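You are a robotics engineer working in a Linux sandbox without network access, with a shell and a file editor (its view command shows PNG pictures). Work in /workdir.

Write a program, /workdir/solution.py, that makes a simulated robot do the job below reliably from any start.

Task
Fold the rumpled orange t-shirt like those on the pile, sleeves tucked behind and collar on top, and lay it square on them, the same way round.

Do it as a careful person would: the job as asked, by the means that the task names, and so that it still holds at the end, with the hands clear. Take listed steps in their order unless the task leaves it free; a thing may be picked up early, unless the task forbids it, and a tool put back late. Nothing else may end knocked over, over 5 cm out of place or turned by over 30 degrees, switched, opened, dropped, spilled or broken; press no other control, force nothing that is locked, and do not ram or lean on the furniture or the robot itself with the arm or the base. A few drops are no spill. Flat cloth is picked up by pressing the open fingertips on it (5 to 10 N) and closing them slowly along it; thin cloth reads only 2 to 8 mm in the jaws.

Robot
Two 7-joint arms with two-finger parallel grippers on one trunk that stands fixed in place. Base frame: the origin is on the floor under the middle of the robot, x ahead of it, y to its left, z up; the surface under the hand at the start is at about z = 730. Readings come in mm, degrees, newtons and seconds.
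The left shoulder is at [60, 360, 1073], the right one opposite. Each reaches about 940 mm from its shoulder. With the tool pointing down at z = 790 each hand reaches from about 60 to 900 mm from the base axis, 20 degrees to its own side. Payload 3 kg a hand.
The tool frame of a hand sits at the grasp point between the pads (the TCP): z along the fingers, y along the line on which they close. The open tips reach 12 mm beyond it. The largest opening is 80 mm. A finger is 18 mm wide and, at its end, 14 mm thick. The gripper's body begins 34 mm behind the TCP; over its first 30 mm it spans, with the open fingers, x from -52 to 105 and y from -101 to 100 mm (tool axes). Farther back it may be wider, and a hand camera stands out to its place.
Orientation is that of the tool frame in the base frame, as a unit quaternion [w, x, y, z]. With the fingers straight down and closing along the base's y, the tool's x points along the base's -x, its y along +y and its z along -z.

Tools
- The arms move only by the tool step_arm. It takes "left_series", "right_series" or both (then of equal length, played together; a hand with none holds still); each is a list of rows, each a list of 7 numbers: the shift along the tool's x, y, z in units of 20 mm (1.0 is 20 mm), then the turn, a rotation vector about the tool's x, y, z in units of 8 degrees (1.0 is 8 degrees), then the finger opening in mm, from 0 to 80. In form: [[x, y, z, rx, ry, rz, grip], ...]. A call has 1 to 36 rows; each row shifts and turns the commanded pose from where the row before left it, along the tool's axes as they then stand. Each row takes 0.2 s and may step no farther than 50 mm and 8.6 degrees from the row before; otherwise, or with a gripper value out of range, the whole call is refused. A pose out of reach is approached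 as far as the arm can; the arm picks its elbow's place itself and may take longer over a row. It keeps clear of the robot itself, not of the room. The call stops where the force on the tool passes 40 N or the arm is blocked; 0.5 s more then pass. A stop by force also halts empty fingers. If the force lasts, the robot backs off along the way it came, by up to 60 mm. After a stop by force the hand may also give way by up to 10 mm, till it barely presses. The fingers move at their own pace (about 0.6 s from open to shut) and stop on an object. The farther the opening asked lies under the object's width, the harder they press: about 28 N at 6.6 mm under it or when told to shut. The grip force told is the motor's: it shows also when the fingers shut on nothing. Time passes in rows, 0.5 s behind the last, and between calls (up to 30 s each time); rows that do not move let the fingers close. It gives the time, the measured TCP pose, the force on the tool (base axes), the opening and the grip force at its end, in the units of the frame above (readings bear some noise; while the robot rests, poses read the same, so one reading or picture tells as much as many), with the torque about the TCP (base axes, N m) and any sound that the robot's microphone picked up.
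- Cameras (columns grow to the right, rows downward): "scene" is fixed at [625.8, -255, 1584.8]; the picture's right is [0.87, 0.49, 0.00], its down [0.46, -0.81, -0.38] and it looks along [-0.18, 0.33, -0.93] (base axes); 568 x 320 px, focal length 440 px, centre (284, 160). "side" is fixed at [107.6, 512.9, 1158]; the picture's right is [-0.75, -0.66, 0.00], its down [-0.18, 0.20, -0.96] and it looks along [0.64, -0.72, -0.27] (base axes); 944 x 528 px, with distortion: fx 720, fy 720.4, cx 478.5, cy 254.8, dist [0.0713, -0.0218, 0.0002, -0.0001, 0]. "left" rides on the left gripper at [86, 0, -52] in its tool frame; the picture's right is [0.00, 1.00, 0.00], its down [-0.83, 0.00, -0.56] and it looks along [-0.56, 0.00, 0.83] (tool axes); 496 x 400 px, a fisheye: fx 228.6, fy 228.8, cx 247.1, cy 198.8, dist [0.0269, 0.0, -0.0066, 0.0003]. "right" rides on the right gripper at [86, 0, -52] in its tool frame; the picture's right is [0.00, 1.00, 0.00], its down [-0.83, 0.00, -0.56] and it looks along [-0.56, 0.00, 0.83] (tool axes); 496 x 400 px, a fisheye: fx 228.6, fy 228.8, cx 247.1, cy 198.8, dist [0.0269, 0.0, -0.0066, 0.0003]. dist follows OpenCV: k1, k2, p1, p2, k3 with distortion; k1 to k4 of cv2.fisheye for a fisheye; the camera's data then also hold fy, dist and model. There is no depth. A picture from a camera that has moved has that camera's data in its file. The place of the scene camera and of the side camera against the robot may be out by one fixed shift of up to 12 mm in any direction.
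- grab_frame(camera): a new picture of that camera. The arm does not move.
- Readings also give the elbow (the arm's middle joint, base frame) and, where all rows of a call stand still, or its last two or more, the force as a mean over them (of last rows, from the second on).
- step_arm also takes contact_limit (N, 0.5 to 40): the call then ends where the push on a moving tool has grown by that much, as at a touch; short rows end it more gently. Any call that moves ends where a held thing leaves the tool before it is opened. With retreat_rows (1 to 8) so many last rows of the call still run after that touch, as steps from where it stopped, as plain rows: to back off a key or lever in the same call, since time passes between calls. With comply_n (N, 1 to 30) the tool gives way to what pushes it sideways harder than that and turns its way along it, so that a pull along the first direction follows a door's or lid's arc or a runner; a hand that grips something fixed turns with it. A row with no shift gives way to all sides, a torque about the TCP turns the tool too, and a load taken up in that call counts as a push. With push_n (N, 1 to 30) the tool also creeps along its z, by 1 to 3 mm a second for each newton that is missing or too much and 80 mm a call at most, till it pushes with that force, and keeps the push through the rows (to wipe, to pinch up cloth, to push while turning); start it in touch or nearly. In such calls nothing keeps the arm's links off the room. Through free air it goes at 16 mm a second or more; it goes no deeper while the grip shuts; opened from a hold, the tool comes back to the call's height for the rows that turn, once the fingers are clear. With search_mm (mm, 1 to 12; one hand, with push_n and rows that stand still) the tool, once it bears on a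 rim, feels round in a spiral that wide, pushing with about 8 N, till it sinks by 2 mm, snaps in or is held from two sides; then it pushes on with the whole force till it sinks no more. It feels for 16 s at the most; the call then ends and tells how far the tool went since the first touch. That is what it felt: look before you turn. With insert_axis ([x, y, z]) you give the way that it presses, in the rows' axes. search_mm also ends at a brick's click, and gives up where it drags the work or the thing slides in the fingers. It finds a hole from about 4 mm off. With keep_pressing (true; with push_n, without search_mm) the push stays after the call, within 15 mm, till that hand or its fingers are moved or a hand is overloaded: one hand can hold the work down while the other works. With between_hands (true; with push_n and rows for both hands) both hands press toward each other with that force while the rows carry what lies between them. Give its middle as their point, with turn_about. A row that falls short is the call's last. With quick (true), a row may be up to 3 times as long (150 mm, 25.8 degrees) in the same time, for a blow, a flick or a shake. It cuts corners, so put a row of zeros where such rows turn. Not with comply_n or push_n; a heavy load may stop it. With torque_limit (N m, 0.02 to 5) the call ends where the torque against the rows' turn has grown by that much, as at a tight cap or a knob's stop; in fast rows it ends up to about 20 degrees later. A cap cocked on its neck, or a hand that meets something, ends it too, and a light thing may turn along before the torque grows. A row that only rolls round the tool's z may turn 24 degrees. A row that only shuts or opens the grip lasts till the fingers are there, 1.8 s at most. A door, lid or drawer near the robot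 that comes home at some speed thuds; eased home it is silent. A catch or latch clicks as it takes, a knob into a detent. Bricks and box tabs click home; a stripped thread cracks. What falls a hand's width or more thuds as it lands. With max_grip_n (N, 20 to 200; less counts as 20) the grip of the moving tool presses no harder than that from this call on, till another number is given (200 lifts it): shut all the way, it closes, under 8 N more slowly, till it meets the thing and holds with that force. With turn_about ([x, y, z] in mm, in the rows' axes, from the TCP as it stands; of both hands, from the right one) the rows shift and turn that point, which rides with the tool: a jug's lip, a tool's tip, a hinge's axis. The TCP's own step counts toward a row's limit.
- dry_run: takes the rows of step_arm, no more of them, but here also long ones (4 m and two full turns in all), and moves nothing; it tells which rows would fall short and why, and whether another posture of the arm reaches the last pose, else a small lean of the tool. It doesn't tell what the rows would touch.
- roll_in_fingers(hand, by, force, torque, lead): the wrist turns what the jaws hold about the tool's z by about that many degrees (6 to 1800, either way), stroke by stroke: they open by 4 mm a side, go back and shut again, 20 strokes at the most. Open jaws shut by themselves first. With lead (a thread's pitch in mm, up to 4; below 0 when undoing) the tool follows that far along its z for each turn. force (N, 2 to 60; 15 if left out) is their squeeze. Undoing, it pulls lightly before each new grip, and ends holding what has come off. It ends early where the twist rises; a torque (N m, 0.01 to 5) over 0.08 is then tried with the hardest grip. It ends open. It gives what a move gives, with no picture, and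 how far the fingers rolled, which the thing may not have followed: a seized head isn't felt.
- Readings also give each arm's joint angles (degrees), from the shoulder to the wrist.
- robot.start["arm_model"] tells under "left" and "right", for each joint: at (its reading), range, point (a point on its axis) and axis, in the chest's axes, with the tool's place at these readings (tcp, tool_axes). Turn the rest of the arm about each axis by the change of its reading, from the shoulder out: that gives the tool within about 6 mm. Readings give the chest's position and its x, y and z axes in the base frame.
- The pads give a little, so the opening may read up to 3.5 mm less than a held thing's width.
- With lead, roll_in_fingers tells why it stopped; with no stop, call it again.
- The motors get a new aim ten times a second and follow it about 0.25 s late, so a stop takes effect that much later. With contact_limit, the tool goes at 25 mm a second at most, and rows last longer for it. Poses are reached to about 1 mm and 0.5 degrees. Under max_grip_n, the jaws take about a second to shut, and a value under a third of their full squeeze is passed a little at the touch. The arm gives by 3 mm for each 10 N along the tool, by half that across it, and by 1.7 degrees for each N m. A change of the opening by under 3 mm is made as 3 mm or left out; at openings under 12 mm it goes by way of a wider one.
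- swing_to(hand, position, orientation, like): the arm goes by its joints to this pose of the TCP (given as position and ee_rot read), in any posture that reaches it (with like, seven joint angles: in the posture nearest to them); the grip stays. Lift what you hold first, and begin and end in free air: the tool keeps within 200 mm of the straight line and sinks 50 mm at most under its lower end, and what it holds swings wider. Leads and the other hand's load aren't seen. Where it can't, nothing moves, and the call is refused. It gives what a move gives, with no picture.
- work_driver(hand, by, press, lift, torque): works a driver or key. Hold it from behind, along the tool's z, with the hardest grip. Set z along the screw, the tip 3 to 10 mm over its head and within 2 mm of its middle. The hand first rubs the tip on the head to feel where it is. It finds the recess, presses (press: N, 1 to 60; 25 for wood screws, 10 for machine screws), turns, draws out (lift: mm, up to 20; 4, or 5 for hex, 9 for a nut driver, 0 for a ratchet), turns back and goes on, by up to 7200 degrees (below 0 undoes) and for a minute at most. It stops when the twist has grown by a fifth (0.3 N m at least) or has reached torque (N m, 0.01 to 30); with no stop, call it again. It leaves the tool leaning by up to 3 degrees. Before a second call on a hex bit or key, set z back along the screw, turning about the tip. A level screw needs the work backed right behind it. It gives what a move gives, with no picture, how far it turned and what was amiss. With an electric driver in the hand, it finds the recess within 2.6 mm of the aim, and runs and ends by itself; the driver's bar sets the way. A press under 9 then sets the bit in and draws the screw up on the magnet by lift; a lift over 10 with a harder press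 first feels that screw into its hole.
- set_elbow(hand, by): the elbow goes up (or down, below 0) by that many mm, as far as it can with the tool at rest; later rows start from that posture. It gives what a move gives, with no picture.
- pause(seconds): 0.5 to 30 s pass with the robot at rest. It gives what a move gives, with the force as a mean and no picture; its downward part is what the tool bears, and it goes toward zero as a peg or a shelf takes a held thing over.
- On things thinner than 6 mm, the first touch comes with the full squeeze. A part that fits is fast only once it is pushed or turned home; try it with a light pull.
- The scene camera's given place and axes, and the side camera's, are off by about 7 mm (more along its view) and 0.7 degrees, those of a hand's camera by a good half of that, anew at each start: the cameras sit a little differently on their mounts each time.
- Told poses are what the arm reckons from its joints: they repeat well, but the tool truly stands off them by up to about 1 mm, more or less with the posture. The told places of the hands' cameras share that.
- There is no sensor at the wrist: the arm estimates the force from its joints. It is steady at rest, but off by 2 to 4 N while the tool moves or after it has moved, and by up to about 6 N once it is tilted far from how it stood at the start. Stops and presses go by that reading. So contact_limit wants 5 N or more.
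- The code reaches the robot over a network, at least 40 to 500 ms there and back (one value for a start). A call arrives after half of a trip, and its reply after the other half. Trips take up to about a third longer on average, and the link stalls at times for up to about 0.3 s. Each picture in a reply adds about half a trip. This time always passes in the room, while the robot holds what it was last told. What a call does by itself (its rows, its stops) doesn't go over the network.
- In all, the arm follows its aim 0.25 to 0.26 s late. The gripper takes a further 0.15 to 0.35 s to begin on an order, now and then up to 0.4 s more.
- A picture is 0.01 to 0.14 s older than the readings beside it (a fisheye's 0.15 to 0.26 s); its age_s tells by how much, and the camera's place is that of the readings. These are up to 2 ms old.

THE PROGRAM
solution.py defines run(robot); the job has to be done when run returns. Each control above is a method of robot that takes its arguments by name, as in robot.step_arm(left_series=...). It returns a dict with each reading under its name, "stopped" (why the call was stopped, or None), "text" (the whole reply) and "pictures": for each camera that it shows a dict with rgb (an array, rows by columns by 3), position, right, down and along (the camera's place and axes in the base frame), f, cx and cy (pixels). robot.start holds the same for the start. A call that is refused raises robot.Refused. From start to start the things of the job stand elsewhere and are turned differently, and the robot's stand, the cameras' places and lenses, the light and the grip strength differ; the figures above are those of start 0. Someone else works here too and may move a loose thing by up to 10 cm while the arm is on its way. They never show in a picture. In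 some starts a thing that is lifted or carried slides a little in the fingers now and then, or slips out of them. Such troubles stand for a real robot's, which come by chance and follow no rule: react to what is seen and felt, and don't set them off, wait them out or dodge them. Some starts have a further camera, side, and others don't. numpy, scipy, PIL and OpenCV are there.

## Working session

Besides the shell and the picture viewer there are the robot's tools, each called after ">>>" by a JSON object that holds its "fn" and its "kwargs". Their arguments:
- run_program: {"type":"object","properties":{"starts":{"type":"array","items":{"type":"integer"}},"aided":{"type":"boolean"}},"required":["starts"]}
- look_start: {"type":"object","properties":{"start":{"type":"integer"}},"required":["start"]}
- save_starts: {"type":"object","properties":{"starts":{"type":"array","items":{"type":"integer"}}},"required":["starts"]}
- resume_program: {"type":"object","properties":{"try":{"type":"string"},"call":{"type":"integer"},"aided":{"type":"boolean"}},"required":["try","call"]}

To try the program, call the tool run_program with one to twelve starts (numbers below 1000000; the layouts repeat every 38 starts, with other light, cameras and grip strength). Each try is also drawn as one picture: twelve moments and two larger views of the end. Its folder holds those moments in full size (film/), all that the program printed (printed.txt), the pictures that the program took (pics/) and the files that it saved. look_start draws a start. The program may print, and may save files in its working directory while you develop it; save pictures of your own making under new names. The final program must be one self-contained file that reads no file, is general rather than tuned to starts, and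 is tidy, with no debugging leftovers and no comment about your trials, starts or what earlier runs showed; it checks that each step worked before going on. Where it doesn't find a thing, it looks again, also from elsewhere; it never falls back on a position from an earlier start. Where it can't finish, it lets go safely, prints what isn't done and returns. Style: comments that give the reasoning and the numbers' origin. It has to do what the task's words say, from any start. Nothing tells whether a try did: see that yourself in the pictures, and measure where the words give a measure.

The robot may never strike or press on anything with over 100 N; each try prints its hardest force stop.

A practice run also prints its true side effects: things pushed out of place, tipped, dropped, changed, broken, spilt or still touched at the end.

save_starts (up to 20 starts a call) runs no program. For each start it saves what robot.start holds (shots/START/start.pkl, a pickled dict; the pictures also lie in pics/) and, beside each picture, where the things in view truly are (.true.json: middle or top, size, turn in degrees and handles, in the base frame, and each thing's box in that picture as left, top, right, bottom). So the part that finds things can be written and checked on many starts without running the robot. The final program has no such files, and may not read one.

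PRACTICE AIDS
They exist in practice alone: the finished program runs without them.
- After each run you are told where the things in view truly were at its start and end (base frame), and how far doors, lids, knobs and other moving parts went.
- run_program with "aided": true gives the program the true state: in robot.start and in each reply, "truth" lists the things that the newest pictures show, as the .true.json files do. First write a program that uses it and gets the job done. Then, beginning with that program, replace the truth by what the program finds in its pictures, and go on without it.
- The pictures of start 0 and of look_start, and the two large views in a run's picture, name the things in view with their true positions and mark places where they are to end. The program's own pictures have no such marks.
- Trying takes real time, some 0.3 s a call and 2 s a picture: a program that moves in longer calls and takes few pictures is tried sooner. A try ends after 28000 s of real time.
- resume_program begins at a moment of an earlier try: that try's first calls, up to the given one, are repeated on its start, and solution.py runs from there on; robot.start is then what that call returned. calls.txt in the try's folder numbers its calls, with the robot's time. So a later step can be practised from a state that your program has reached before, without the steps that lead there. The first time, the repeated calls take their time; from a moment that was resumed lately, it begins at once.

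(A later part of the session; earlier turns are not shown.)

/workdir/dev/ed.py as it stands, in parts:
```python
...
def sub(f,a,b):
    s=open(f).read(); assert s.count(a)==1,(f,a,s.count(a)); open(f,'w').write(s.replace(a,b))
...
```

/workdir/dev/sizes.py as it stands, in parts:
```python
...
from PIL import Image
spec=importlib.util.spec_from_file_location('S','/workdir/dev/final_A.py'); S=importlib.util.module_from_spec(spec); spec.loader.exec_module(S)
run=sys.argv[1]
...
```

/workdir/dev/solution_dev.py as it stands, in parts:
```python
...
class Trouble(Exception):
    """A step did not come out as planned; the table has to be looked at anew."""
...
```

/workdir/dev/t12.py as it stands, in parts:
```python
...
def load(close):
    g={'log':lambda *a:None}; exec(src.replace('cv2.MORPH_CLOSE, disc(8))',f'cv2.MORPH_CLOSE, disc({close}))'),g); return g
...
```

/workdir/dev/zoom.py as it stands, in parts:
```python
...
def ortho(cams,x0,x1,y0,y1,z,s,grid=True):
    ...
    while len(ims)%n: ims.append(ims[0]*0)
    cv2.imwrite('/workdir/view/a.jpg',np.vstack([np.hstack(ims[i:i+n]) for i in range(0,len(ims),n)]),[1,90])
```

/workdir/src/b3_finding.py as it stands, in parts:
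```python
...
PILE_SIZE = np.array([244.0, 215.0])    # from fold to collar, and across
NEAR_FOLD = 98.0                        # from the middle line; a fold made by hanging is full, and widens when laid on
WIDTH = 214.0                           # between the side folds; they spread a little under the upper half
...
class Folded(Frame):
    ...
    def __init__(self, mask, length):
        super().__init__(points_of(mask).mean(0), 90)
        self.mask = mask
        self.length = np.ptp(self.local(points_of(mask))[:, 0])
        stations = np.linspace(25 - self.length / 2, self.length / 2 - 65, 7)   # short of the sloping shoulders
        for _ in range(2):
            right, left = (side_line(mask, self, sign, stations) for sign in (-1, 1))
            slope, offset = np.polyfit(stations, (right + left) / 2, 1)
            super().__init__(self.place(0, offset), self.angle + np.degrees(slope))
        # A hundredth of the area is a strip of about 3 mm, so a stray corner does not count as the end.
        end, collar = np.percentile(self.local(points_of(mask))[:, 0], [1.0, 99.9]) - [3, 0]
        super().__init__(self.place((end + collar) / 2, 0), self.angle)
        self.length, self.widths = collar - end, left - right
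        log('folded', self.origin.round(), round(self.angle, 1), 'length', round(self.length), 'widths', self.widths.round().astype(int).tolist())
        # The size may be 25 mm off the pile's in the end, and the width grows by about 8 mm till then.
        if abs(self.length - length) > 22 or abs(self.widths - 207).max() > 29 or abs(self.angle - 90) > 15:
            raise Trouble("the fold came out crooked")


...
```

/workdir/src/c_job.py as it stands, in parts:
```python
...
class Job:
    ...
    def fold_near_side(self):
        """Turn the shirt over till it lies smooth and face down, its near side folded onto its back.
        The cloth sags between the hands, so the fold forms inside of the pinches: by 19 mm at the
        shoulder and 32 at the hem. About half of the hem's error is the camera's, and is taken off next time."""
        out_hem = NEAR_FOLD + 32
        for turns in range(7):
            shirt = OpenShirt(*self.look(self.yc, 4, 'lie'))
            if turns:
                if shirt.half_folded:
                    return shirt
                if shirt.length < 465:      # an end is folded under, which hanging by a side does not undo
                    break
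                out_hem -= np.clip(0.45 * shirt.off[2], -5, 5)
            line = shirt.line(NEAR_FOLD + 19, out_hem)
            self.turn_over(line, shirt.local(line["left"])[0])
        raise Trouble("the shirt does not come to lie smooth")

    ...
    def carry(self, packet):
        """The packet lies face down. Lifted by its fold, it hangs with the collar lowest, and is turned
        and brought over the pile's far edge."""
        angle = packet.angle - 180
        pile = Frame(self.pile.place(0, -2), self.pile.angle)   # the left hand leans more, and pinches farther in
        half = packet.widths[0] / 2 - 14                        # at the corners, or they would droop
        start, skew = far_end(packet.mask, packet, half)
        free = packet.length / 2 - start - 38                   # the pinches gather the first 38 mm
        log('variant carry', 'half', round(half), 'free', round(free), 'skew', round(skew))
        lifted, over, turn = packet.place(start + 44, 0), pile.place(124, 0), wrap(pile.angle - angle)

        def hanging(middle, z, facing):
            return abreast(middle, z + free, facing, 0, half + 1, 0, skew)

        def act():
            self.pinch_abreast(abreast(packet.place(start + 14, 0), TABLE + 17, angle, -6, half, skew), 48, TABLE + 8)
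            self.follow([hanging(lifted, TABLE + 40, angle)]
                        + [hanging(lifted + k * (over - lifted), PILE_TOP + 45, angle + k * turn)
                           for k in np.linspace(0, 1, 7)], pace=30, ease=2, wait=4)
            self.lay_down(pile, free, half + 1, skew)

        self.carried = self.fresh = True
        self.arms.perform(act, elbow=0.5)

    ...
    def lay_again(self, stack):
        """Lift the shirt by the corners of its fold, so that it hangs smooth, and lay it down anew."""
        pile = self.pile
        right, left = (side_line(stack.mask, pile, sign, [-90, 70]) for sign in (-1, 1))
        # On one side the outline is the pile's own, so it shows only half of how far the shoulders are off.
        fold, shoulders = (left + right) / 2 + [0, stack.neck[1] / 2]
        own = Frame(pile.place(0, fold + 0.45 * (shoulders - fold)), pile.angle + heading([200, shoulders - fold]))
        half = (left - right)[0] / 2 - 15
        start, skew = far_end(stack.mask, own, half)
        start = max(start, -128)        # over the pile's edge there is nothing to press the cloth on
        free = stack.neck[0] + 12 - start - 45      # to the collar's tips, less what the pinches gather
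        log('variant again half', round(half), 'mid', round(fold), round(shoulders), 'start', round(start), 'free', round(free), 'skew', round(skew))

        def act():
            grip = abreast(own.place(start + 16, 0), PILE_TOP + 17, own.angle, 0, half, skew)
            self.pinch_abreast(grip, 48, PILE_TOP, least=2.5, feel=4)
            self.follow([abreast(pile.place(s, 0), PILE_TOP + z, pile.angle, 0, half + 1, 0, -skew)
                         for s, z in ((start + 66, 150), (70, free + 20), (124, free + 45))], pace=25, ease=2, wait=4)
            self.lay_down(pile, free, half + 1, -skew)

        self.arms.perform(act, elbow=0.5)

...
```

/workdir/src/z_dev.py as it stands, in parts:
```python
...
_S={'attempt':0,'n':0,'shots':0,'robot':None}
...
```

```bash
cd /workdir; cat dev/fake4.py; cat dev/build.sh; cat dev/final.py; cat src/z_dev.py | head -80; grep -n "log(" src/*.py | head -60
```

```text
"offline smoke test: an ideal robot, shown the pictures of an earlier try in their order"
import sys,pickle,runpy,numpy as np,os,glob,json,cv2
from scipy.spatial.transform import Rotation as R
d='/workdir/runs/'+(sys.argv[1] if len(sys.argv)>1 else '026_start0')+'/'; os.makedirs('/tmp/f',exist_ok=True); os.chdir('/tmp/f'); open('log.txt','w')
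def cam(f):
    j=json.load(open(f[:-4]+'.json')); j=j.get('camera',j) if isinstance(j.get('camera'),dict) else j
    c={k:np.array(v) if isinstance(v,list) else v for k,v in j.items()}; c['rgb']=np.ascontiguousarray(cv2.imread(f)[:,:,::-1]); return c
files=[f for f in sorted(glob.glob(d+'pics/*.png')) if ('left' in f or 'right' in f) and '/000_' not in f]
class Robot:
    class Refused(Exception): pass
    def __init__(s): s.start=pickle.load(open(f'/workdir/shots/0/start.pkl','rb')); s.s=dict(s.start,stopped=None,text='',t=0); s.i=0
    def step_arm(s,**k):
        for h in('left','right'):
            if h+'_series' not in k: continue
            w,x,y,z=s.s[h+'_ee_rot']; r=R.from_quat([x,y,z,w]); p=np.array(s.s[h+'_position']); assert len(k[h+'_series'])<=36
            for row in k[h+'_series']: p=p+r.apply(np.array(row[:3])*20); r=r*R.from_rotvec(np.array(row[3:6])*8,degrees=True)
            x,y,z,w=r.as_quat(); s.s.update({h+'_position':p,h+'_ee_rot':[w,x,y,z],h+'_grip_width':row[6] or 4})
        return dict(s.s)
    def swing_to(s,hand,position,orientation,like): s.s.update({hand+'_position':position,hand+'_ee_rot':orientation}); return dict(s.s)
    def dry_run(s,**k): assert all(len(v)<=36 for v in k.values()); return dict(text='')
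    def grab_frame(s,camera):
        if camera not in('left','right'): return dict(pictures={camera:s.start['pictures'][camera]})
        f=files[min(s.i,len(files)-1)]; s.i+=1
        return dict(pictures={camera:cam(f)})
g=runpy.run_path('/workdir/solution.py'); G=g['run'].__globals__; G.update(g)
for a in sys.argv[2:]: exec(a,G)
g['run'](Robot())
print(*[l[:200] for l in open('log.txt') if not l.startswith('#')],sep='')
cd /workdir; cat src/a_motion.py src/b_vision.py src/b2_shape.py src/b3_finding.py src/c_job.py src/z_dev.py $1 > solution.py; python3 -c "import runpy; runpy.run_path('solution.py'); print('ok')"; python3 -m pyflakes solution.py 2>/dev/null | head
"build the final solution.py: the sources without the development lines"
import re
s=''.join(open(f'/workdir/src/{n}.py').read() for n in ('a_motion','b_vision','b2_shape','b3_finding','c_job'))
s=re.sub(r"(?m)^ *(log|dbg|snap)\(.*\n",'',s)
s=s.replace('''    def look(self, y, height, tag='look'):
        plan, mask = self.shirt_in(self.overview(max(self.xn + 125, 440), y), height)
        return plan, mask
''','''    def look(self, y, height):
        return self.shirt_in(self.overview(max(self.xn + 125, 440), y), height)
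''')
s=re.sub(r"(?m)^.*# DEV\n",'',s)
s=re.sub(r", '(again|lie|packet|strip)'\)",')',s)
s=s.replace('''            plan, shirt = self.shirt_in([arms.picture("right")], 4)''','''            _, shirt = self.shirt_in([arms.picture("right")], 4)''')
s=s.replace('''        plan, shirt = self.shirt_in([arms.picture("left")], 6)
        lie = Lie(shirt)
        return lie
''','''        return Lie(self.shirt_in([arms.picture("left")], 6)[1])
''')
s=s.replace('plan, mask = self.shirt_in([arms.picture(h) for h in HANDS], 6)','_, mask = self.shirt_in([arms.picture(h) for h in HANDS], 6)')
s=s.replace('hand, lack, (first, last), after = self.stroke','hand, _, (first, last), after = self.stroke')
open('/workdir/solution.py','w').write(s)

# DEV
import time as _time, pickle as _pickle, os as _os, traceback as _tb
_STARTS={'[592.8, 198.4, 1058.6]': 0, '[514.4, 235.2, 1042.1]': 1, '[429.2, 320.9, 1070.9]': 2, '[593.8, 146.2, 1058.7]': 3, '[605.8, 155.3, 1085.8]': 4, '[603.1, 122.6, 1071.9]': 5, '[407.8, -46.7, 1083.3]': 6, '[640.3, 276.7, 1090.0]': 7, '[603.7, 276.4, 1009.8]': 8, '[515.4, 243.8, 1014.1]': 9, '[536.8, 280.1, 995.9]': 10, '[529.8, 281.0, 1090.2]': 11, '[408.7, 37.9, 1090.3]': 12, '[482.7, 48.1, 1039.8]': 13, '[657.0, 116.0, 1085.8]': 14, '[587.3, 182.0, 1079.2]': 15, '[520.4, 96.4, 1094.5]': 16, '[580.0, 249.8, 1060.4]': 17, '[407.6, 47.4, 1056.2]': 18, '[648.6, 177.1, 1030.0]': 19, '[652.1, 178.7, 1081.7]': 20, '[520.4, 294.4, 1069.3]': 21, '[491.5, 219.6, 1036.4]': 22, '[545.7, 90.3, 1001.1]': 23, '[577.3, 173.0, 1096.2]': 24, '[547.9, 265.8, 1085.6]': 25, '[544.4, 225.6, 1058.1]': 26, '[664.5, 197.8, 1021.5]': 27, '[489.9, 257.4, 1068.9]': 28, '[679.6, 126.8, 1073.0]': 29, '[630.8, 204.4, 997.8]': 30, '[561.2, 165.0, 1013.3]': 31, '[551.9, 116.9, 1090.2]': 32, '[607.6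, 211.7, 1002.3]': 33, '[606.2, 228.7, 993.7]': 34, '[616.6, 222.6, 1092.1]': 35, '[656.9, 184.3, 1058.1]': 36, '[577.7, 278.0, 1048.0]': 37}
_S={'attempt':0,'n':0,'shots':0,'robot':None}
_ORDER=[0,6,11,14,32,25,22,30,33,5,12,19]
def V(n,every=1):
    k=_ORDER.index(_S['n']) if _S['n'] in _ORDER else _S['n']
    return k//every%n
def log(*a):
    with open('log.txt','a') as f: print(*a,file=f)
def _r(v): return np.round(np.array(v,float)).astype(int).tolist()
class _Log:
    def __init__(s,robot):
        s.r=robot; s.start=robot.start; s.Refused=robot.Refused; s.t0=_time.time(); s.n=0; s.last=None
    def __getattr__(s,name):
        def call(**k):
            rep=getattr(s.r,name)(**k); s.n+=1
            if name=='dry_run':
                log(f'#{s.n} dry',rep['text'].split(chr(10))[0][:200] if 'other arm' in rep['text'] else rep['text'][:300].replace(chr(10),' ')); return rep
            if name=='grab_frame':
                tr=[t for t in rep.get('truth') or [] if t['name']=='orange t-shirt']
                txt=' '.join(f"{a}={np.array(t[a]).tolist()}".replace('.0','').replace(' ','') for t in tr for a in t if a not in('name','box','centre'))
                txt+=' '+' '.join(f"P{_r(t['centre'][:2])}{round(t['yaw']+90)}".replace(' ','') for t in rep.get('truth') or [] if 'folded' in t['name'])
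                if txt!=s.last: log(f"#{s.n} pic {k['camera']}",txt)
                s.last=txt
                return rep
            n=len(k.get('left_series') or k.get('right_series') or [])
            extra=[l for l in rep['text'].split('\n') if 'reach' in l or 'sound' in l or 'heard' in l]
            log(f"#{s.n} [{_time.time()-s.t0:.0f}s t={rep['t']}] {name[:4]} {n}",{a:b for a,b in k.items() if a in('hand','push_n','contact_limit')} or '',
              *[f"| {h[0]} {_r(rep[h+'_position'])} F{_r(rep[h+'_wrist_force'])} w{rep[h+'_grip_width']} q{_r(rep[h+'_joint angles'])}".replace(', ',',') for h in HANDS if h+'_series' in k or k.get('hand')==h],rep['stopped'] or '',*extra)
            return rep
        return call
def dbg(tag,plan,points=(),polys=(),masks=()):
    _S['shots']+=1
    im=np.clip(plan.colour*200,0,255).astype(np.uint8)[:,:,::-1].copy()
    px=lambda p:np.round((np.asarray(p,float)[...,:2][...,::-1]-[PLAN_Y[0],PLAN_X[0]])/CELL).astype(np.int32)
    for m in masks: cv2.drawContours(im,cv2.findContours(m.astype(np.uint8),cv2.RETR_LIST,cv2.CHAIN_APPROX_NONE)[0],-1,(255,0,255),1)
    for p in polys: cv2.polylines(im,[px(p)],True,(0,160,0),1)
    for p in points: cv2.circle(im,tuple(px(p).tolist()),3,(255,0,0),-1)
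    cv2.imwrite(f"d{_S['shots']:02d}_{tag}.png",im[::-1,::-1])
    _pickle.dump(plan.cameras,open(f"d{_S['shots']:02d}_{tag}.pkl",'wb'))
def snap(tag):
    _S['shots']+=1; r=_S['robot']
    for cam in ('side','scene'):
        if cam in _S['cams'] and (cam=='side' or tag=='carry'):
            cv2.imwrite(f"s{_S['shots']:02d}_{tag}_{cam}.jpg",r.grab_frame(camera=cam)['pictures'][cam]['rgb'][:,:,::-1])
_run=run
def run(robot):
    _S['n']=_STARTS.get(str(robot.start['left_position']),100+int(robot.start['left_position'][0]*10)); _S['robot']=_Log(robot); _S['cams']=list(robot.start['pictures']) or ['side','scene']
    log('start',_S['n'],_os.getcwd())
    try: _run(_S['robot'])
    except Exception as e:
        log(_tb.format_exc()); print('EXC',repr(e)[:100])
src/a_motion.py:248:            log('swing refused')
src/a_motion.py:303:        log('PERFORM', act.__qualname__.split('.')[1], len(places), got)
src/b3_finding.py:113:        log('lie', round(self.score), round(self.angle), 'up', self.face_up, 'length', round(self.length), 'wedge', round(wedge), 'hem', round(hem), smooth, 'bow', round(bow), 'span', (self.off + NEAR_FOLD).round(), self.half_folded)
src/b3_finding.py:144:        log('folded', self.origin.round(), round(self.angle, 1), 'length', round(self.length), 'widths', self.widths.round().astype(int).tolist())
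src/b3_finding.py:160:    fine, coarse = (cv2.GaussianBlur(np.log(plan.light) * plain, (0, 0), blur / CELL)
src/b3_finding.py:198:        log('stack over', overhang.round(), 'neck', self.neck.round(), 'angle', round(angle, 1), [round(float(m[1]), 1) for m in measures], self.blemished, round(self.share, 2))
src/b_vision.py:67:        self.red = np.log(smooth[..., 0] / smooth[..., 1])
src/b_vision.py:68:        self.yellow = np.log(smooth[..., 1] / smooth[..., 2])
src/c_job.py:87:                log('near', self.near, 'pile', self.pile.origin.round(), round(self.pile.angle, 1), 'yc', round(self.yc), 'xn', self.xn)
src/c_job.py:125:                log('pile', pile.origin.round(), round(pile.angle, 1))
src/c_job.py:168:            log('pinched', {h: arms.opening(h) for h in down})
src/c_job.py:183:        log('abreast', {h: (g['xy'].round().tolist(), g['pitch']) for h, g in grip.items()})
src/c_job.py:270:        log('tail', rim[np.argmax(distances)], round(distances.max()))
src/c_job.py:292:        log('diagonal', round(lie.score), round(lie.angle))
src/c_job.py:385:            log('far', h, round(along), round(across), round(end), round(inside))
src/c_job.py:406:        log('half collar', strip.place(collar, 0).round(), 'drawn', round(strip.length / 2 - collar), 'skew', round(skew))
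src/c_job.py:422:                log('half seen', round(end - collar))
src/c_job.py:445:        log('variant carry', 'half', round(half), 'free', round(free), 'skew', round(skew))
src/c_job.py:487:        log('variant again half', round(half), 'mid', round(fold), round(shoulders), 'start', round(start), 'free', round(free), 'skew', round(skew))
src/c_job.py:554:        log('route', round(best[0]), best[1])
src/c_job.py:562:        log('shove', side, round(distance), hand, round(lack), first.round())
src/c_job.py:579:            log('shove trouble', arms.now['stopped'])
src/c_job.py:632:            log('return', round(along), round(across), round(self.pile.angle - self.home.angle, 1))
src/c_job.py:675:            log('TROUBLE', trouble, [f.name for f in _tb.extract_tb(trouble.__traceback__)])
src/z_dev.py:10:def log(*a):
src/z_dev.py:20:                log(f'#{s.n} dry',rep['text'].split(chr(10))[0][:200] if 'other arm' in rep['text'] else rep['text'][:300].replace(chr(10),' ')); return rep
src/z_dev.py:25:                if txt!=s.last: log(f"#{s.n} pic {k['camera']}",txt)
src/z_dev.py:30:            log(f"#{s.n} [{_time.time()-s.t0:.0f}s t={rep['t']}] {name[:4]} {n}",{a:b for a,b in k.items() if a in('hand','push_n','contact_limit')} or '',
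src/z_dev.py:51:    log('start',_S['n'],_os.getcwd())
src/z_dev.py:54:        log(_tb.format_exc()); print('EXC',repr(e)[:100])
```

```bash
cd /workdir; cat src/a_motion.py src/b_vision.py src/b2_shape.py src/b3_finding.py src/c_job.py src/z_dev.py > /tmp/devsol.py
sed -e "s#/workdir/solution.py#/tmp/devsol.py#; s#'/tmp/f'#'/tmp/f'+sys.argv[1]#g" dev/fake4.py > dev/fake5.py
nproc
time (for d in runs/032_*; do b=$(basename $d); (python3 dev/fake5.py $b "ATTEMPTS=2" > /tmp/replay_$b.txt 2>&1 &) ; done; sleep 5; while pgrep -f fake5.py >/dev/null; do sleep 2; done)
for d in runs/032_*; do b=$(basename $d); echo "== $b"; grep -E "^(lie|folded|stack|TROUBLE|Setback|variant|EXC|The shirt|diagonal|far )" /tmp/replay_$b.txt | cut -c1-170; done
```

```text
2
== 032_start127183
The shirt lies folded on the pile.
diagonal 644 -136
lie 568 -84 up False length 501 wedge 97 hem 296 True bow 13 span [ 78.  92. 117.] False
lie 663 -92 up True length 491 wedge 101 hem 262 True bow 2 span [96. 92. 71.] False
lie 694 -88 up False length 495 wedge 98 hem 280 True bow 1 span [100.  97. 103.] True
far left 127 354 148 10
far right 460 269 177 10
folded [463. 209.] 94.0 length 477 widths [226, 228, 219, 212, 205, 201, 200]
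folded [468. 179.] 94.2 length 242 widths [224, 220, 218, 216, 216, 219, 225]
folded [469. 179.] 93.5 length 242 widths [221, 220, 218, 218, 218, 218, 226]
variant carry half 96 free 201 skew 0
stack over [20. 11.] neck [97. 19.] angle 3.5 [20.4, 7.5, 19.3, 13.2, 3.5, 5.1, 112.0] True 0.92
variant again half 90 mid 1 11 start -128 free 192 skew 2
stack over [ 5. 11.] neck [102.  12.] angle 0.8 [11.5, 8.0, 11.6, 8.2, 0.8, 2.7, 184.0] False 0.55
stack over [ 5. 10.] neck [101.  13.] angle 0.4 [9.5, 10.0, 12.6, 8.8, 0.4, 3.0, 136.0] False 0.67
== 032_start135196
The shirt lies folded on the pile.
diagonal 614 -138
lie 580 -85 up False length 490 wedge 102 hem 326 True bow 14 span [101. 115. 131.] False
lie 640 -90 up True length 481 wedge 103 hem 272 True bow 3 span [111. 103.  88.] False
lie 587 -88 up False length 495 wedge 97 hem 278 True bow 3 span [113. 108.  93.] True
far left 123 360 151 15
far right 465 259 187 15
folded [535. 147.] 91.2 length 472 widths [207, 209, 215, 217, 217, 215, 211]
folded [534. 215.] 95.8 length 230 widths [224, 220, 216, 218, 216, 218, 218]
folded [535. 216.] 94.8 length 230 widths [226, 220, 216, 216, 216, 218, 218]
variant carry half 99 free 187 skew 3
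stack over [ 5. 10.] neck [121.   9.] angle 3.4 [10.2, 4.0, 8.9, 10.6, 3.4, 2.9, 88.0] False 0.54
stack over [ 4. 11.] neck [121.  10.] angle 3.7 [11.1, 5.5, 9.8, 11.0, 3.7, 2.7, 252.0] False 0.5
== 032_start181192
The shirt lies folded on the pile.
diagonal 630 -136
lie 578 -81 up False length 496 wedge 97 hem 314 True bow 17 span [ 77.  96. 135.] False
lie 701 -88 up True length 491 wedge 102 hem 280 True bow 1 span [100. 103.  98.] False
lie 590 -87 up False length 496 wedge 100 hem 276 True bow 1 span [98. 98. 92.] True
far left 121 355 147 10
far right 467 258 188 10
folded [433. 210.] 92.5 length 477 widths [205, 211, 211, 211, 209, 209, 207]
folded [430. 162.] 93.4 length 242 widths [210, 209, 211, 211, 210, 214, 212]
folded [430. 161.] 93.8 length 241 widths [210, 209, 211, 212, 211, 213, 210]
variant carry half 91 free 198 skew -2
stack over [6. 3.] neck [122.   4.] angle 0.6 [5.5, 3.5, 4.3, 11.9, 0.6, 2.1, 300.0] False 0.54
== 032_start182081
The shirt lies folded on the pile.
diagonal 638 -137
lie 556 -86 up False length 485 wedge 103 hem 291 True bow 2 span [ 99.  96. 111.] True
lie 669 -89 up True length 480 wedge 102 hem 281 True bow 2 span [102. 102.  99.] False
lie 604 -87 up False length 490 wedge 98 hem 280 True bow 2 span [ 92.  92. 104.] True
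far left 107 349 153 10
far right 451 269 177 10
folded [433. 125.] 93.2 length 472 widths [221, 217, 218, 213, 209, 203, 201]
folded [423. 156.] 91.2 length 239 widths [207, 209, 207, 211, 215, 217, 219]
folded [423. 155.] 91.0 length 237 widths [209, 211, 208, 211, 215, 217, 219]
variant carry half 90 free 195 skew -4
stack over [ 2. 19.] neck [122.  -3.] angle -4.0 [19.3, 15.0, 3.4, 12.1, 4.0, 1.7, 184.0] True 1.0
variant again half 89 mid 4 -11 start -120 free 209 skew -5
stack over [10. 13.] neck [100.   0.] angle -1.0 [13.5, 12.5, 0.2, 10.2, 1.0, 2.2, 136.0] False 0.83
stack over [ 8. 11.] neck [100.   1.] angle -0.0 [10.8, 9.0, 0.8, 10.3, 0.0, 2.6, 168.0] False 0.6
== 032_start231491
The shirt lies folded on the pile.
diagonal 634 -135
lie 628 -85 up False length 495 wedge 98 hem 316 True bow 9 span [109. 117. 136.] False
lie 640 -88 up True length 488 wedge 101 hem 287 True bow 4 span [103. 101. 101.] False
lie 613 -86 up False length 497 wedge 98 hem 284 True bow 3 span [100.  95. 101.] True
far left 112 352 150 10
far right 461 266 180 10
folded [546. 151.] 94.0 length 475 widths [217, 218, 218, 217, 214, 210, 209]
folded [541. 233.] 97.8 length 246 widths [221, 216, 214, 213, 212, 215, 217]
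folded [541. 233.] 97.5 length 247 widths [221, 214, 215, 212, 213, 215, 216]
variant carry half 96 free 207 skew 2
stack over [11. 14.] neck [123.  12.] angle 5.3 [14.5, 8.5, 12.4, 13.5, 5.3, 2.9, 484.0] False 0.61
stack over [ 8. 13.] neck [121.  15.] angle 6.5 [12.6, 7.0, 14.9, 10.6, 6.5, 3.7, 632.0] False 0.71
== 032_start253826
The shirt lies folded on the pile.
diagonal 685 -137
lie 545 -85 up False length 499 wedge 100 hem 292 True bow 4 span [ 89.  82. 108.] True
lie 712 -88 up True length 493 wedge 103 hem 284 True bow 2 span [ 99. 104. 100.] False
lie 657 -87 up False length 500 wedge 98 hem 288 True bow 1 span [ 96.  95. 107.] True
far left 115 353 149 10
far right 459 273 173 10
folded [442. 123.] 91.9 length 480 widths [209, 211, 213, 213, 211, 209, 207]
folded [441. 152.] 96.3 length 246 widths [208, 212, 216, 214, 216, 216, 217]
folded [441. 152.] 96.3 length 247 widths [208, 212, 216, 214, 216, 216, 216]
variant carry half 90 free 202 skew 8
stack over [12. 28.] neck [128. -16.] angle -2.1 [27.8, 12.0, 15.9, 17.6, 2.1, 2.7, 84.0] True 1.11
variant again half 89 mid -10 -29 start -122 free 217 skew -8
stack over [19. 23.] neck [103.  15.] angle 5.2 [22.9, 12.5, 15.4, 7.2, 5.2, 3.2, 16.0] True 0.92
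stack over [15. 17.] neck [102.  17.] angle 8.4 [16.5, 12.0, 17.1, 7.8, 8.4, 3.7, 112.0] True 0.84
== 032_start29543
The shirt lies folded on the pile.
diagonal 559 -136
lie 443 -84 up False length 477 wedge 101 hem 302 True bow 5 span [ 79. 111. 124.] False
lie 564 -84 up True length 476 wedge 108 hem 272 False bow 2 span [74. 81. 83.] False
lie 420 -84 up False length 481 wedge 99 hem 282 True bow 3 span [ 99.  89. 102.] True
far left 105 347 155 10
far right 443 267 179 10
folded [347. 130.] 93.8 length 463 widths [211, 216, 220, 217, 215, 214, 207]
folded [353.  91.] 96.1 length 226 widths [222, 217, 216, 218, 220, 218, 222]
folded [353.  91.] 95.8 length 225 widths [222, 220, 218, 218, 218, 218, 222]
variant carry half 97 free 184 skew -1
stack over [ 5. 12.] neck [134.   6.] angle 2.1 [12.5, 10.0, 6.2, 24.2, 2.1, 2.2, 0.0] True 1.1
variant again half 94 mid -2 3 start -111 free 212 skew 0
stack over [12. 16.] neck [104.   3.] angle 1.2 [16.3, 9.0, 3.2, 5.6, 1.2, 2.9, 128.0] False 0.65
stack over [12. 13.] neck [104.   5.] angle 1.1 [13.2, 8.0, 5.3, 5.9, 1.1, 2.5, 24.0] False 0.53
== 032_start450083
Setback: the fold came out crooked
The shirt lies folded on the pile.
diagonal 695 -141
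lie 633 -86 up False length 495 wedge 102 hem 294 True bow 3 span [111. 112. 113.] True
lie 604 -89 up True length 486 wedge 102 hem 278 True bow 3 span [102. 102.  93.] False
lie 597 -86 up False length 495 wedge 97 hem 284 True bow 3 span [ 99.  90. 104.] True
far left 130 348 154 10
far right 461 269 177 10
folded [625. 188.] 94.1 length 469 widths [215, 213, 214, 207, 206, 203, 203]
folded [623. 275.] 94.9 length 247 widths [155, 211, 210, 207, 212, 219, 224]
TROUBLE the fold came out crooked ['run', 'work', 'folded', '__init__']
diagonal 473 114
diagonal 305 153
diagonal 348 131
diagonal 643 -135
lie 552 -83 up False length 492 wedge 98 hem 292 True bow 11 span [ 82.  90. 120.] False
lie 641 -89 up True length 482 wedge 100 hem 274 True bow 2 span [101. 103.  85.] False
lie 465 -84 up False length 493 wedge 96 hem 292 True bow 3 span [102.  85. 111.] True
far left 128 342 160 10
far right 451 276 170 10
folded [623. 192.] 93.6 length 466 widths [200, 206, 213, 213, 207, 205, 205]
folded [626. 260.] 93.7 length 233 widths [217, 214, 210, 207, 209, 216, 223]
folded [626. 261.] 93.6 length 233 widths [218, 213, 209, 207, 210, 216, 224]
variant carry half 95 free 189 skew 1
stack over [ 7. 12.] neck [112.  19.] angle 6.8 [11.8, 7.0, 18.8, 1.7, 6.8, 2.6, 192.0] True 0.89
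variant again half 96 mid -3 14 start -118 free 197 skew -1
stack over [ 2. 20.] neck [105.   3.] angle 1.0 [20.2, 14.0, 2.8, 5.0, 1.0, 2.4, 40.0] True 0.93
stack over [-0. 18.] neck [105.   4.] angle 1.2 [18.5, 13.0, 4.0, 5.4, 1.2, 2.7, 80.0] False 0.87
== 032_start515019
The shirt lies folded on the pile.
diagonal 600 -134
lie 614 -84 up False length 497 wedge 99 hem 308 True bow 5 span [103. 109. 124.] False
lie 650 -87 up True length 491 wedge 101 hem 299 True bow 2 span [101. 107. 115.] False
lie 590 -86 up False length 496 wedge 95 hem 294 True bow 1 span [102.  98. 114.] True
far left 129 355 147 10
far right 455 279 167 10
folded [546. 150.] 94.2 length 470 widths [212, 221, 224, 215, 216, 213, 212]
folded [534. 224.] 99.6 length 244 widths [218, 227, 219, 213, 211, 209, 211]
folded [535. 224.] 99.2 length 243 widths [221, 227, 219, 213, 211, 209, 211]
variant carry half 96 free 198 skew 9
stack over [14. 19.] neck [137.  -6.] angle 2.6 [18.8, 7.5, 5.5, 26.8, 2.6, 2.2, 76.0] True 1.22
variant again half 90 mid -13 -11 start -112 free 216 skew -10
stack over [25. 18.] neck [103.   1.] angle 1.4 [24.7, 11.0, 1.2, 7.4, 1.4, 1.9, 32.0] True 0.99
stack over [25. 24.] neck [101.   5.] angle 6.9 [24.7, 12.5, 4.7, 9.4, 6.9, 1.9, 312.0] True 0.99
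== 032_start5769
The shirt lies folded on the pile.
diagonal 574 -138
lie 608 -86 up False length 499 wedge 98 hem 294 True bow 7 span [ 99. 111. 116.] True
lie 675 -87 up True length 490 wedge 106 hem 279 True bow 2 span [ 94. 104.  92.] False
lie 613 -86 up False length 500 wedge 96 hem 280 True bow 1 span [89. 94. 97.] True
far left 118 351 151 10
far right 461 263 183 10
folded [474. 128.] 93.8 length 471 widths [230, 228, 223, 219, 216, 210, 205]
folded [467. 183.] 93.0 length 242 widths [233, 225, 230, 227, 225, 221, 224]
folded [467. 183.] 92.6 length 242 widths [231, 225, 229, 230, 225, 221, 223]
variant carry half 101 free 201 skew 1
stack over [10. 10.] neck [116.  -1.] angle 1.0 [10.0, 3.0, 1.4, 5.8, 1.0, 3.5, 472.0] False 0.64
stack over [ 9. 11.] neck [113.  -0.] angle 0.6 [11.2, 4.5, 0.2, 2.5, 0.6, 3.2, 292.0] False 0.59
== 032_start653134
The shirt lies folded on the pile.
diagonal 618 -132
lie 564 -80 up False length 496 wedge 98 hem 296 True bow 22 span [ 63.  81. 124.] False
lie 635 -86 up True length 492 wedge 103 hem 268 True bow 5 span [89. 91. 83.] False
lie 486 -85 up False length 496 wedge 99 hem 284 True bow 2 span [90. 84. 99.] True
far left 99 341 161 10
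far right 457 264 182 10
folded [328. 262.] 92.8 length 477 widths [202, 200, 203, 205, 203, 199, 204]
folded [325. 101.] 94.9 length 243 widths [212, 208, 205, 205, 204, 208, 210]
folded [325. 100.] 94.5 length 241 widths [211, 210, 206, 208, 206, 208, 210]
variant carry half 92 free 199 skew 1
stack over [11.  6.] neck [110.  -6.] angle -4.7 [11.0, 8.5, 6.4, 0.1, 4.7, 3.4, 508.0] False 0.62
stack over [10. 10.] neck [111. -10.] angle -4.4 [9.9, 9.5, 9.7, 0.9, 4.4, 3.3, 284.0] False 0.63
== 032_start714688
The shirt lies folded on the pile.
diagonal 644 -138
lie 552 -82 up False length 487 wedge 104 hem 309 True bow 4 span [101. 111. 127.] False
lie 653 -88 up True length 490 wedge 99 hem 286 True bow 3 span [106. 100.  97.] False
lie 631 -86 up False length 496 wedge 99 hem 290 True bow 1 span [103.  97. 105.] True
far left 115 354 148 10
far right 459 270 176 10
folded [527. 147.] 92.8 length 473 widths [210, 211, 211, 211, 214, 207, 209]
folded [528. 224.] 95.7 length 230 widths [224, 222, 216, 212, 213, 213, 214]
folded [528. 224.] 95.8 length 229 widths [224, 222, 216, 213, 213, 212, 214]
variant carry half 98 free 190 skew 0
stack over [2. 6.] neck [120.   7.] angle 0.1 [6.3, 4.0, 6.9, 10.2, 0.1, 3.0, 340.0] False 0.55
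stack over [1. 7.] neck [119.   7.] angle 0.6 [6.7, 4.0, 7.0, 9.0, 0.6, 2.8, 432.0] False 0.51
real	1m3.226s
user	0m0.202s
sys	0m0.183s
```

```bash
cd /workdir; ls /tmp/f032_start450083 | grep pkl; python3 - <<'EOF'
import sys,glob,pickle,cv2,numpy as np
sys.path.insert(0,'/workdir/dev'); sys.argv=['x']
from zoom import *
fs=sorted(glob.glob('/tmp/f032_start450083/d0[6-9]*.pkl'))+sorted(glob.glob('/tmp/f032_start450083/d1[0-1]*.pkl'))
ims=[]
for f in fs:
    im=ortho(pickle.load(open(f,'rb')),450,900,-100,520,740,0.7); cv2.putText(im,f[-16:],(40,14),0,0.45,(0,120,0),1); ims.append(im)
while len(ims)%3: ims.append(ims[0]*0)
cv2.imwrite('/workdir/view/a.jpg',np.vstack([np.hstack(ims[i:i+3]) for i in range(0,len(ims),3)]),[1,90])
EOF
grep -v -E "(step_arm|grab_frame|dry_run|swing_to)$" runs/032_start29543/calls.txt runs/032_start253826/calls.txt | head
```

```text
d01_tail.pkl
d02_diag.pkl
d03_lie.pkl
d04_lie.pkl
d05_lie.pkl
d06_packet.pkl
d07_hem.pkl
d08_packet.pkl
d09_tail.pkl
d10_diag.pkl
d11_again.pkl
d12_tail.pkl
d13_diag.pkl
d14_again.pkl
d15_tail.pkl
d16_diag.pkl
d17_again.pkl
d18_tail.pkl
d19_diag.pkl
d20_lie.pkl
d21_lie.pkl
d22_lie.pkl
d23_packet.pkl
d24_hem.pkl
d25_packet.pkl
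d26_packet.pkl
d27_end.pkl
d28_side.pkl
d29_end.pkl
d30_side.pkl
d31_end.pkl
d32_side.pkl
```

View /workdir/view/a.jpg

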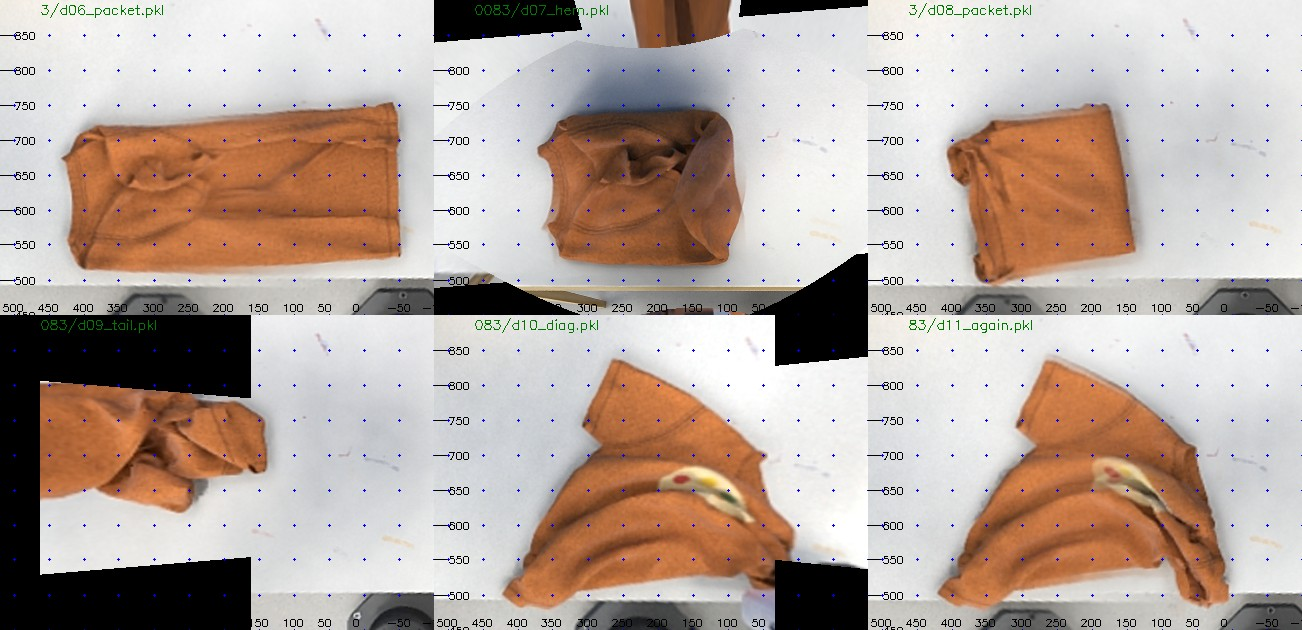

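```bash
cd /workdir; rm -rf dev/src032; cp -r src dev/src032; diff dev/src031/z_dev.py src/z_dev.py; cat dev/ed.py; grep -n "NEAR_FOLD\|WIDTH\b" src/*.py | cut -c1-190; sed -n 176,202p src/b3_finding.py; sed -n 655,690p src/c_job.py
```

```text
7,17d6
< PATIENCE=420
< _FORCED=(7,2,21,0,12,25)
< _check,_open=Job.check_stack,Job.open_up
< def _c(self,*a):
<     _check(self,*a)
<     if _S['n'] in _FORCED: self.stacked=False; raise Trouble('forced')
< def _o(self,*a):
<     _open(self,*a)
<     if _S.get('opened'): OpenShirt(*self.look(self.yc,4,'lie')); raise KeyError('opened')
<     _S['opened']=1
< Job.check_stack,Job.open_up=_c,_o
30d18
<             if rep.get('t',0)>580: raise KeyError('time')
A,B,C,V_='/workdir/src/a_motion.py','/workdir/src/b3_finding.py','/workdir/src/c_job.py','/workdir/src/b_vision.py'
def sub(f,a,b):
    s=open(f).read(); assert s.count(a)==1,(f,a,s.count(a)); open(f,'w').write(s.replace(a,b))
def between(f,a,b,new):
    s=open(f).read(); i=s.index(a); j=s.index(b,i); open(f,'w').write(s[:i]+new+s[j:])
src/b2_shape.py:5:LENGTH, HALF_WIDTH = 488.0, 184.0
src/b2_shape.py:9:                     CUFF_END, ARMPIT, (LENGTH, HALF_WIDTH), (LENGTH, 0.0)])
src/b3_finding.py:7:NEAR_FOLD = 98.0                        # from the middle line; a fold made by hanging is full, and widens when laid on
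src/b3_finding.py:8:WIDTH = 214.0                           # between the side folds; they spread a little under the upper half
src/b3_finding.py:111:        self.off = self.fold.local(marks)[:, 1] - [NECK[1], SLEEVE_TIP[1], HALF_WIDTH] - NEAR_FOLD
src/b3_finding.py:113:        log('lie', round(self.score), round(self.angle), 'up', self.face_up, 'length', round(self.length), 'wedge', round(wedge), 'hem', round(hem), smooth, 'bow', roun
src/b3_finding.py:122:        hem = edge_point(self.mask, self.corner - (HALF_WIDTH - 3 - out_hem) * self.out - 100 * self.along, self.along)
src/c_job.py:358:        out_hem = NEAR_FOLD + 32
src/c_job.py:367:            line = shirt.line(NEAR_FOLD + 19, out_hem)
src/c_job.py:380:        for h, lift, width, used in (("left", 80, WIDTH + 6, 44 + 1.8 * inside), ("right", 40, WIDTH - 9, 36)):
        top = Plan(cameras[:1], PILE_TOP + 26)
        prints = top.prints()
        if not prints:
            raise Trouble("the shirt's print does not show on top")
        middle, angle, misfit = prints[0]
        angle = wrap(angle - pile.angle)
        # The collar is too faint to be found, but keeps its place against the print within 5 mm.
        self.neck = pile.local(middle) + [94.0 - 0.6 * angle, 25.0 + 1.2 * angle]
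        chest = filled(Frame(pile.place(-10, 0), pile.angle).box([160, 180]))
        # What is amiss, its measure, and the limits of a good and of a passable result. Neat means 25 mm
        # for the edges and 15 for what sticks out; the collar's limits leave room for those 5 mm.
        # On smooth cloth the dots keep their pattern within 4 mm; a pleat shifts them by 6 to 10.
        # A crease from end to end covers over 1200 mm2.
        measures = [("it reaches past the pile's edges", overhang.max(), 22, 25),
                    ("something sticks out", max(side.max() - np.median(side) for side in sides), 14, 15),
                    ("its collar is off the middle", abs(self.neck[1]), 16, 21),
                    ("its collar is not at the far edge", abs(self.neck[0] - 110), 20, 22),
                    ("it lies askew", abs(angle), 8, 10),
                    ("its print is pleated", misfit, 4.5, 5.5),
                    ("it is creased", creases(top, chest), 750, 1200)]
        self.blemished = any(value > good for _, value, good, _ in measures)
        self.share, self.fault = max((value / passable, what) for what, value, _, passable in measures)
        log('stack over', overhang.round(), 'neck', self.neck.round(), 'angle', round(angle, 1), [round(float(m[1]), 1) for m in measures], self.blemished, round(self.share, 2))
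            self.bring_pile(self.folded(y, PILE_SIZE[0] - 2))
            self.carry(self.folded(y, PILE_SIZE[0] - 2))
        self.check_stack()
        if self.home is not None:
            self.return_pile()
            self.check_stack(1.3)       # the pile's place is known less well now


ATTEMPTS = 12
PATIENCE = 2400.0                       # s after which no attempt is begun; a whole one takes 300 to 600


def run(robot):
    job = Job(robot)
    for _ in range(ATTEMPTS):
        try:
            job.work()
            print("The shirt lies folded on the pile.")
            return
        except (Trouble, ValueError) as trouble:        # the latter from an outline so odd that a fit has no points
            log('TROUBLE', trouble, [f.name for f in _tb.extract_tb(trouble.__traceback__)])
            print("Setback:", trouble)
            job.let_go()
        if job.arms.now["t"] > PATIENCE:
            break
    with contextlib.suppress(Trouble):
        job.return_pile()
    if not job.stacked:
        print("Not done: the shirt does not lie folded on the pile.")
    if job.home is not None:
        print("Not done: the pile is not back in its place.")
```

```bash
cd /workdir; PYTHONPATH=dev python3 - <<'EOF'
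from ed import *
sub(B,"NEAR_FOLD = 98.0 ","NEAR_FOLD = 95.0 ")
sub(B,"WIDTH = 214.0                           # between the side folds; they spread a little under the upper half",
      "WIDTH = 206.0                           # between the side folds; they spread to the pile's width as it is handled")
sub(C,"out_hem = NEAR_FOLD + 32","out_hem = NEAR_FOLD + 30")
sub(C,"shoulder and 32 at the hem","shoulder and 30 at the hem")
sub(C,'(("left", 80, WIDTH + 6, 44 + 1.8 * inside), ("right", 40, WIDTH - 9, 36))','(("left", 80, WIDTH + 9, 44 + 1.8 * inside), ("right", 40, WIDTH - 9, 36))')
sub(B,"""        # The size may be 25 mm off the pile's in the end, and the width grows by about 8 mm till then.
        if abs(self.length - length) > 22 or abs(self.widths - 207).max() > 29 or abs(self.angle - 90) > 15:""",
"""        # The size may be 25 mm off the pile's in the end; till then the width grows, and evens out a little.
        if abs(self.length - length) > 22 or abs(self.widths - WIDTH).max() > 28 or abs(self.angle - 90) > 15:""")
sub(C,"free = packet.length / 2 - start - 38                   # the pinches gather the first 38 mm",
      "free = packet.length / 2 - start - 31                   # the pinches gather the first 31 mm")
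sub(C,"free = stack.neck[0] + 12 - start - 45 ","free = stack.neck[0] + 12 - start - 50 ")
sub(B,"""        # What is amiss, its measure, and the limits of a good and of a passable result. Neat means 25 mm
        # for the edges and 15 for what sticks out; the collar's limits leave room for those 5 mm.
""","""        # What is amiss, its measure, and the limits of a good and of a passable result. Neat means 25 mm
        # for size and edges and 15 for what sticks out; the collar's limits leave room for those 5 mm.
        # Width is no blemish, since laying the shirt again would not make it narrower.
""")
sub(B,"""                    ("something sticks out",""","""                    ("it is too wide", np.add(*sides).max() - PILE_SIZE[1], np.inf, 25),
                    ("something sticks out",""")
s=open('/workdir/src/z_dev.py').read()
s=s.replace("def V(n,every=1):","""_FORCED=(4,18,29)
_check=Job.check_stack
def _c(self,*a):
    _check(self,*a)
    if _S['n'] in _FORCED and not _S.get('forced'): _S['forced']=1; self.stacked=False; raise Trouble('forced')
Job.check_stack=_c
PATIENCE=1100
def V(n,every=1):""")
open('/workdir/src/z_dev.py','w').write(s)
EOF
sh dev/build.sh; python3 dev/fake4.py 032_start515019 "ATTEMPTS=1" | grep -E "^(lie|folded|stack|TROUBLE|Setback|variant|EXC|The shirt|Not)"
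```

```text
ok
Setback: the shirt is not neat: it is too wide
Not done: the shirt does not lie folded on the pile.
lie 614 -84 up False length 497 wedge 99 hem 308 True bow 5 span [103. 109. 124.] False
lie 650 -87 up True length 491 wedge 101 hem 299 True bow 2 span [101. 107. 115.] False
lie 590 -86 up False length 496 wedge 95 hem 294 True bow 1 span [102.  98. 114.] True
folded [546. 150.] 94.2 length 470 widths [212, 221, 224, 215, 216, 213, 212]
folded [534. 224.] 99.6 length 244 widths [218, 227, 219, 213, 211, 209, 211]
folded [535. 224.] 99.2 length 243 widths [221, 227, 219, 213, 211, 209, 211]
variant carry half 96 free 205 skew 9
stack over [14. 19.] neck [137.  -6.] angle 2.6 [18.8, 17.0, 7.5, 5.5, 26.8, 2.6, 2.2, 76.0] True 1.22
variant again half 90 mid -13 -11 start -112 free 211 skew -10
stack over [25. 18.] neck [103.   1.] angle 1.4 [24.7, 37.0, 11.0, 1.2, 7.4, 1.4, 1.9, 32.0] True 1.48
TROUBLE the shirt is not neat: it is too wide ['run', 'work', '_c', 'check_stack']
```

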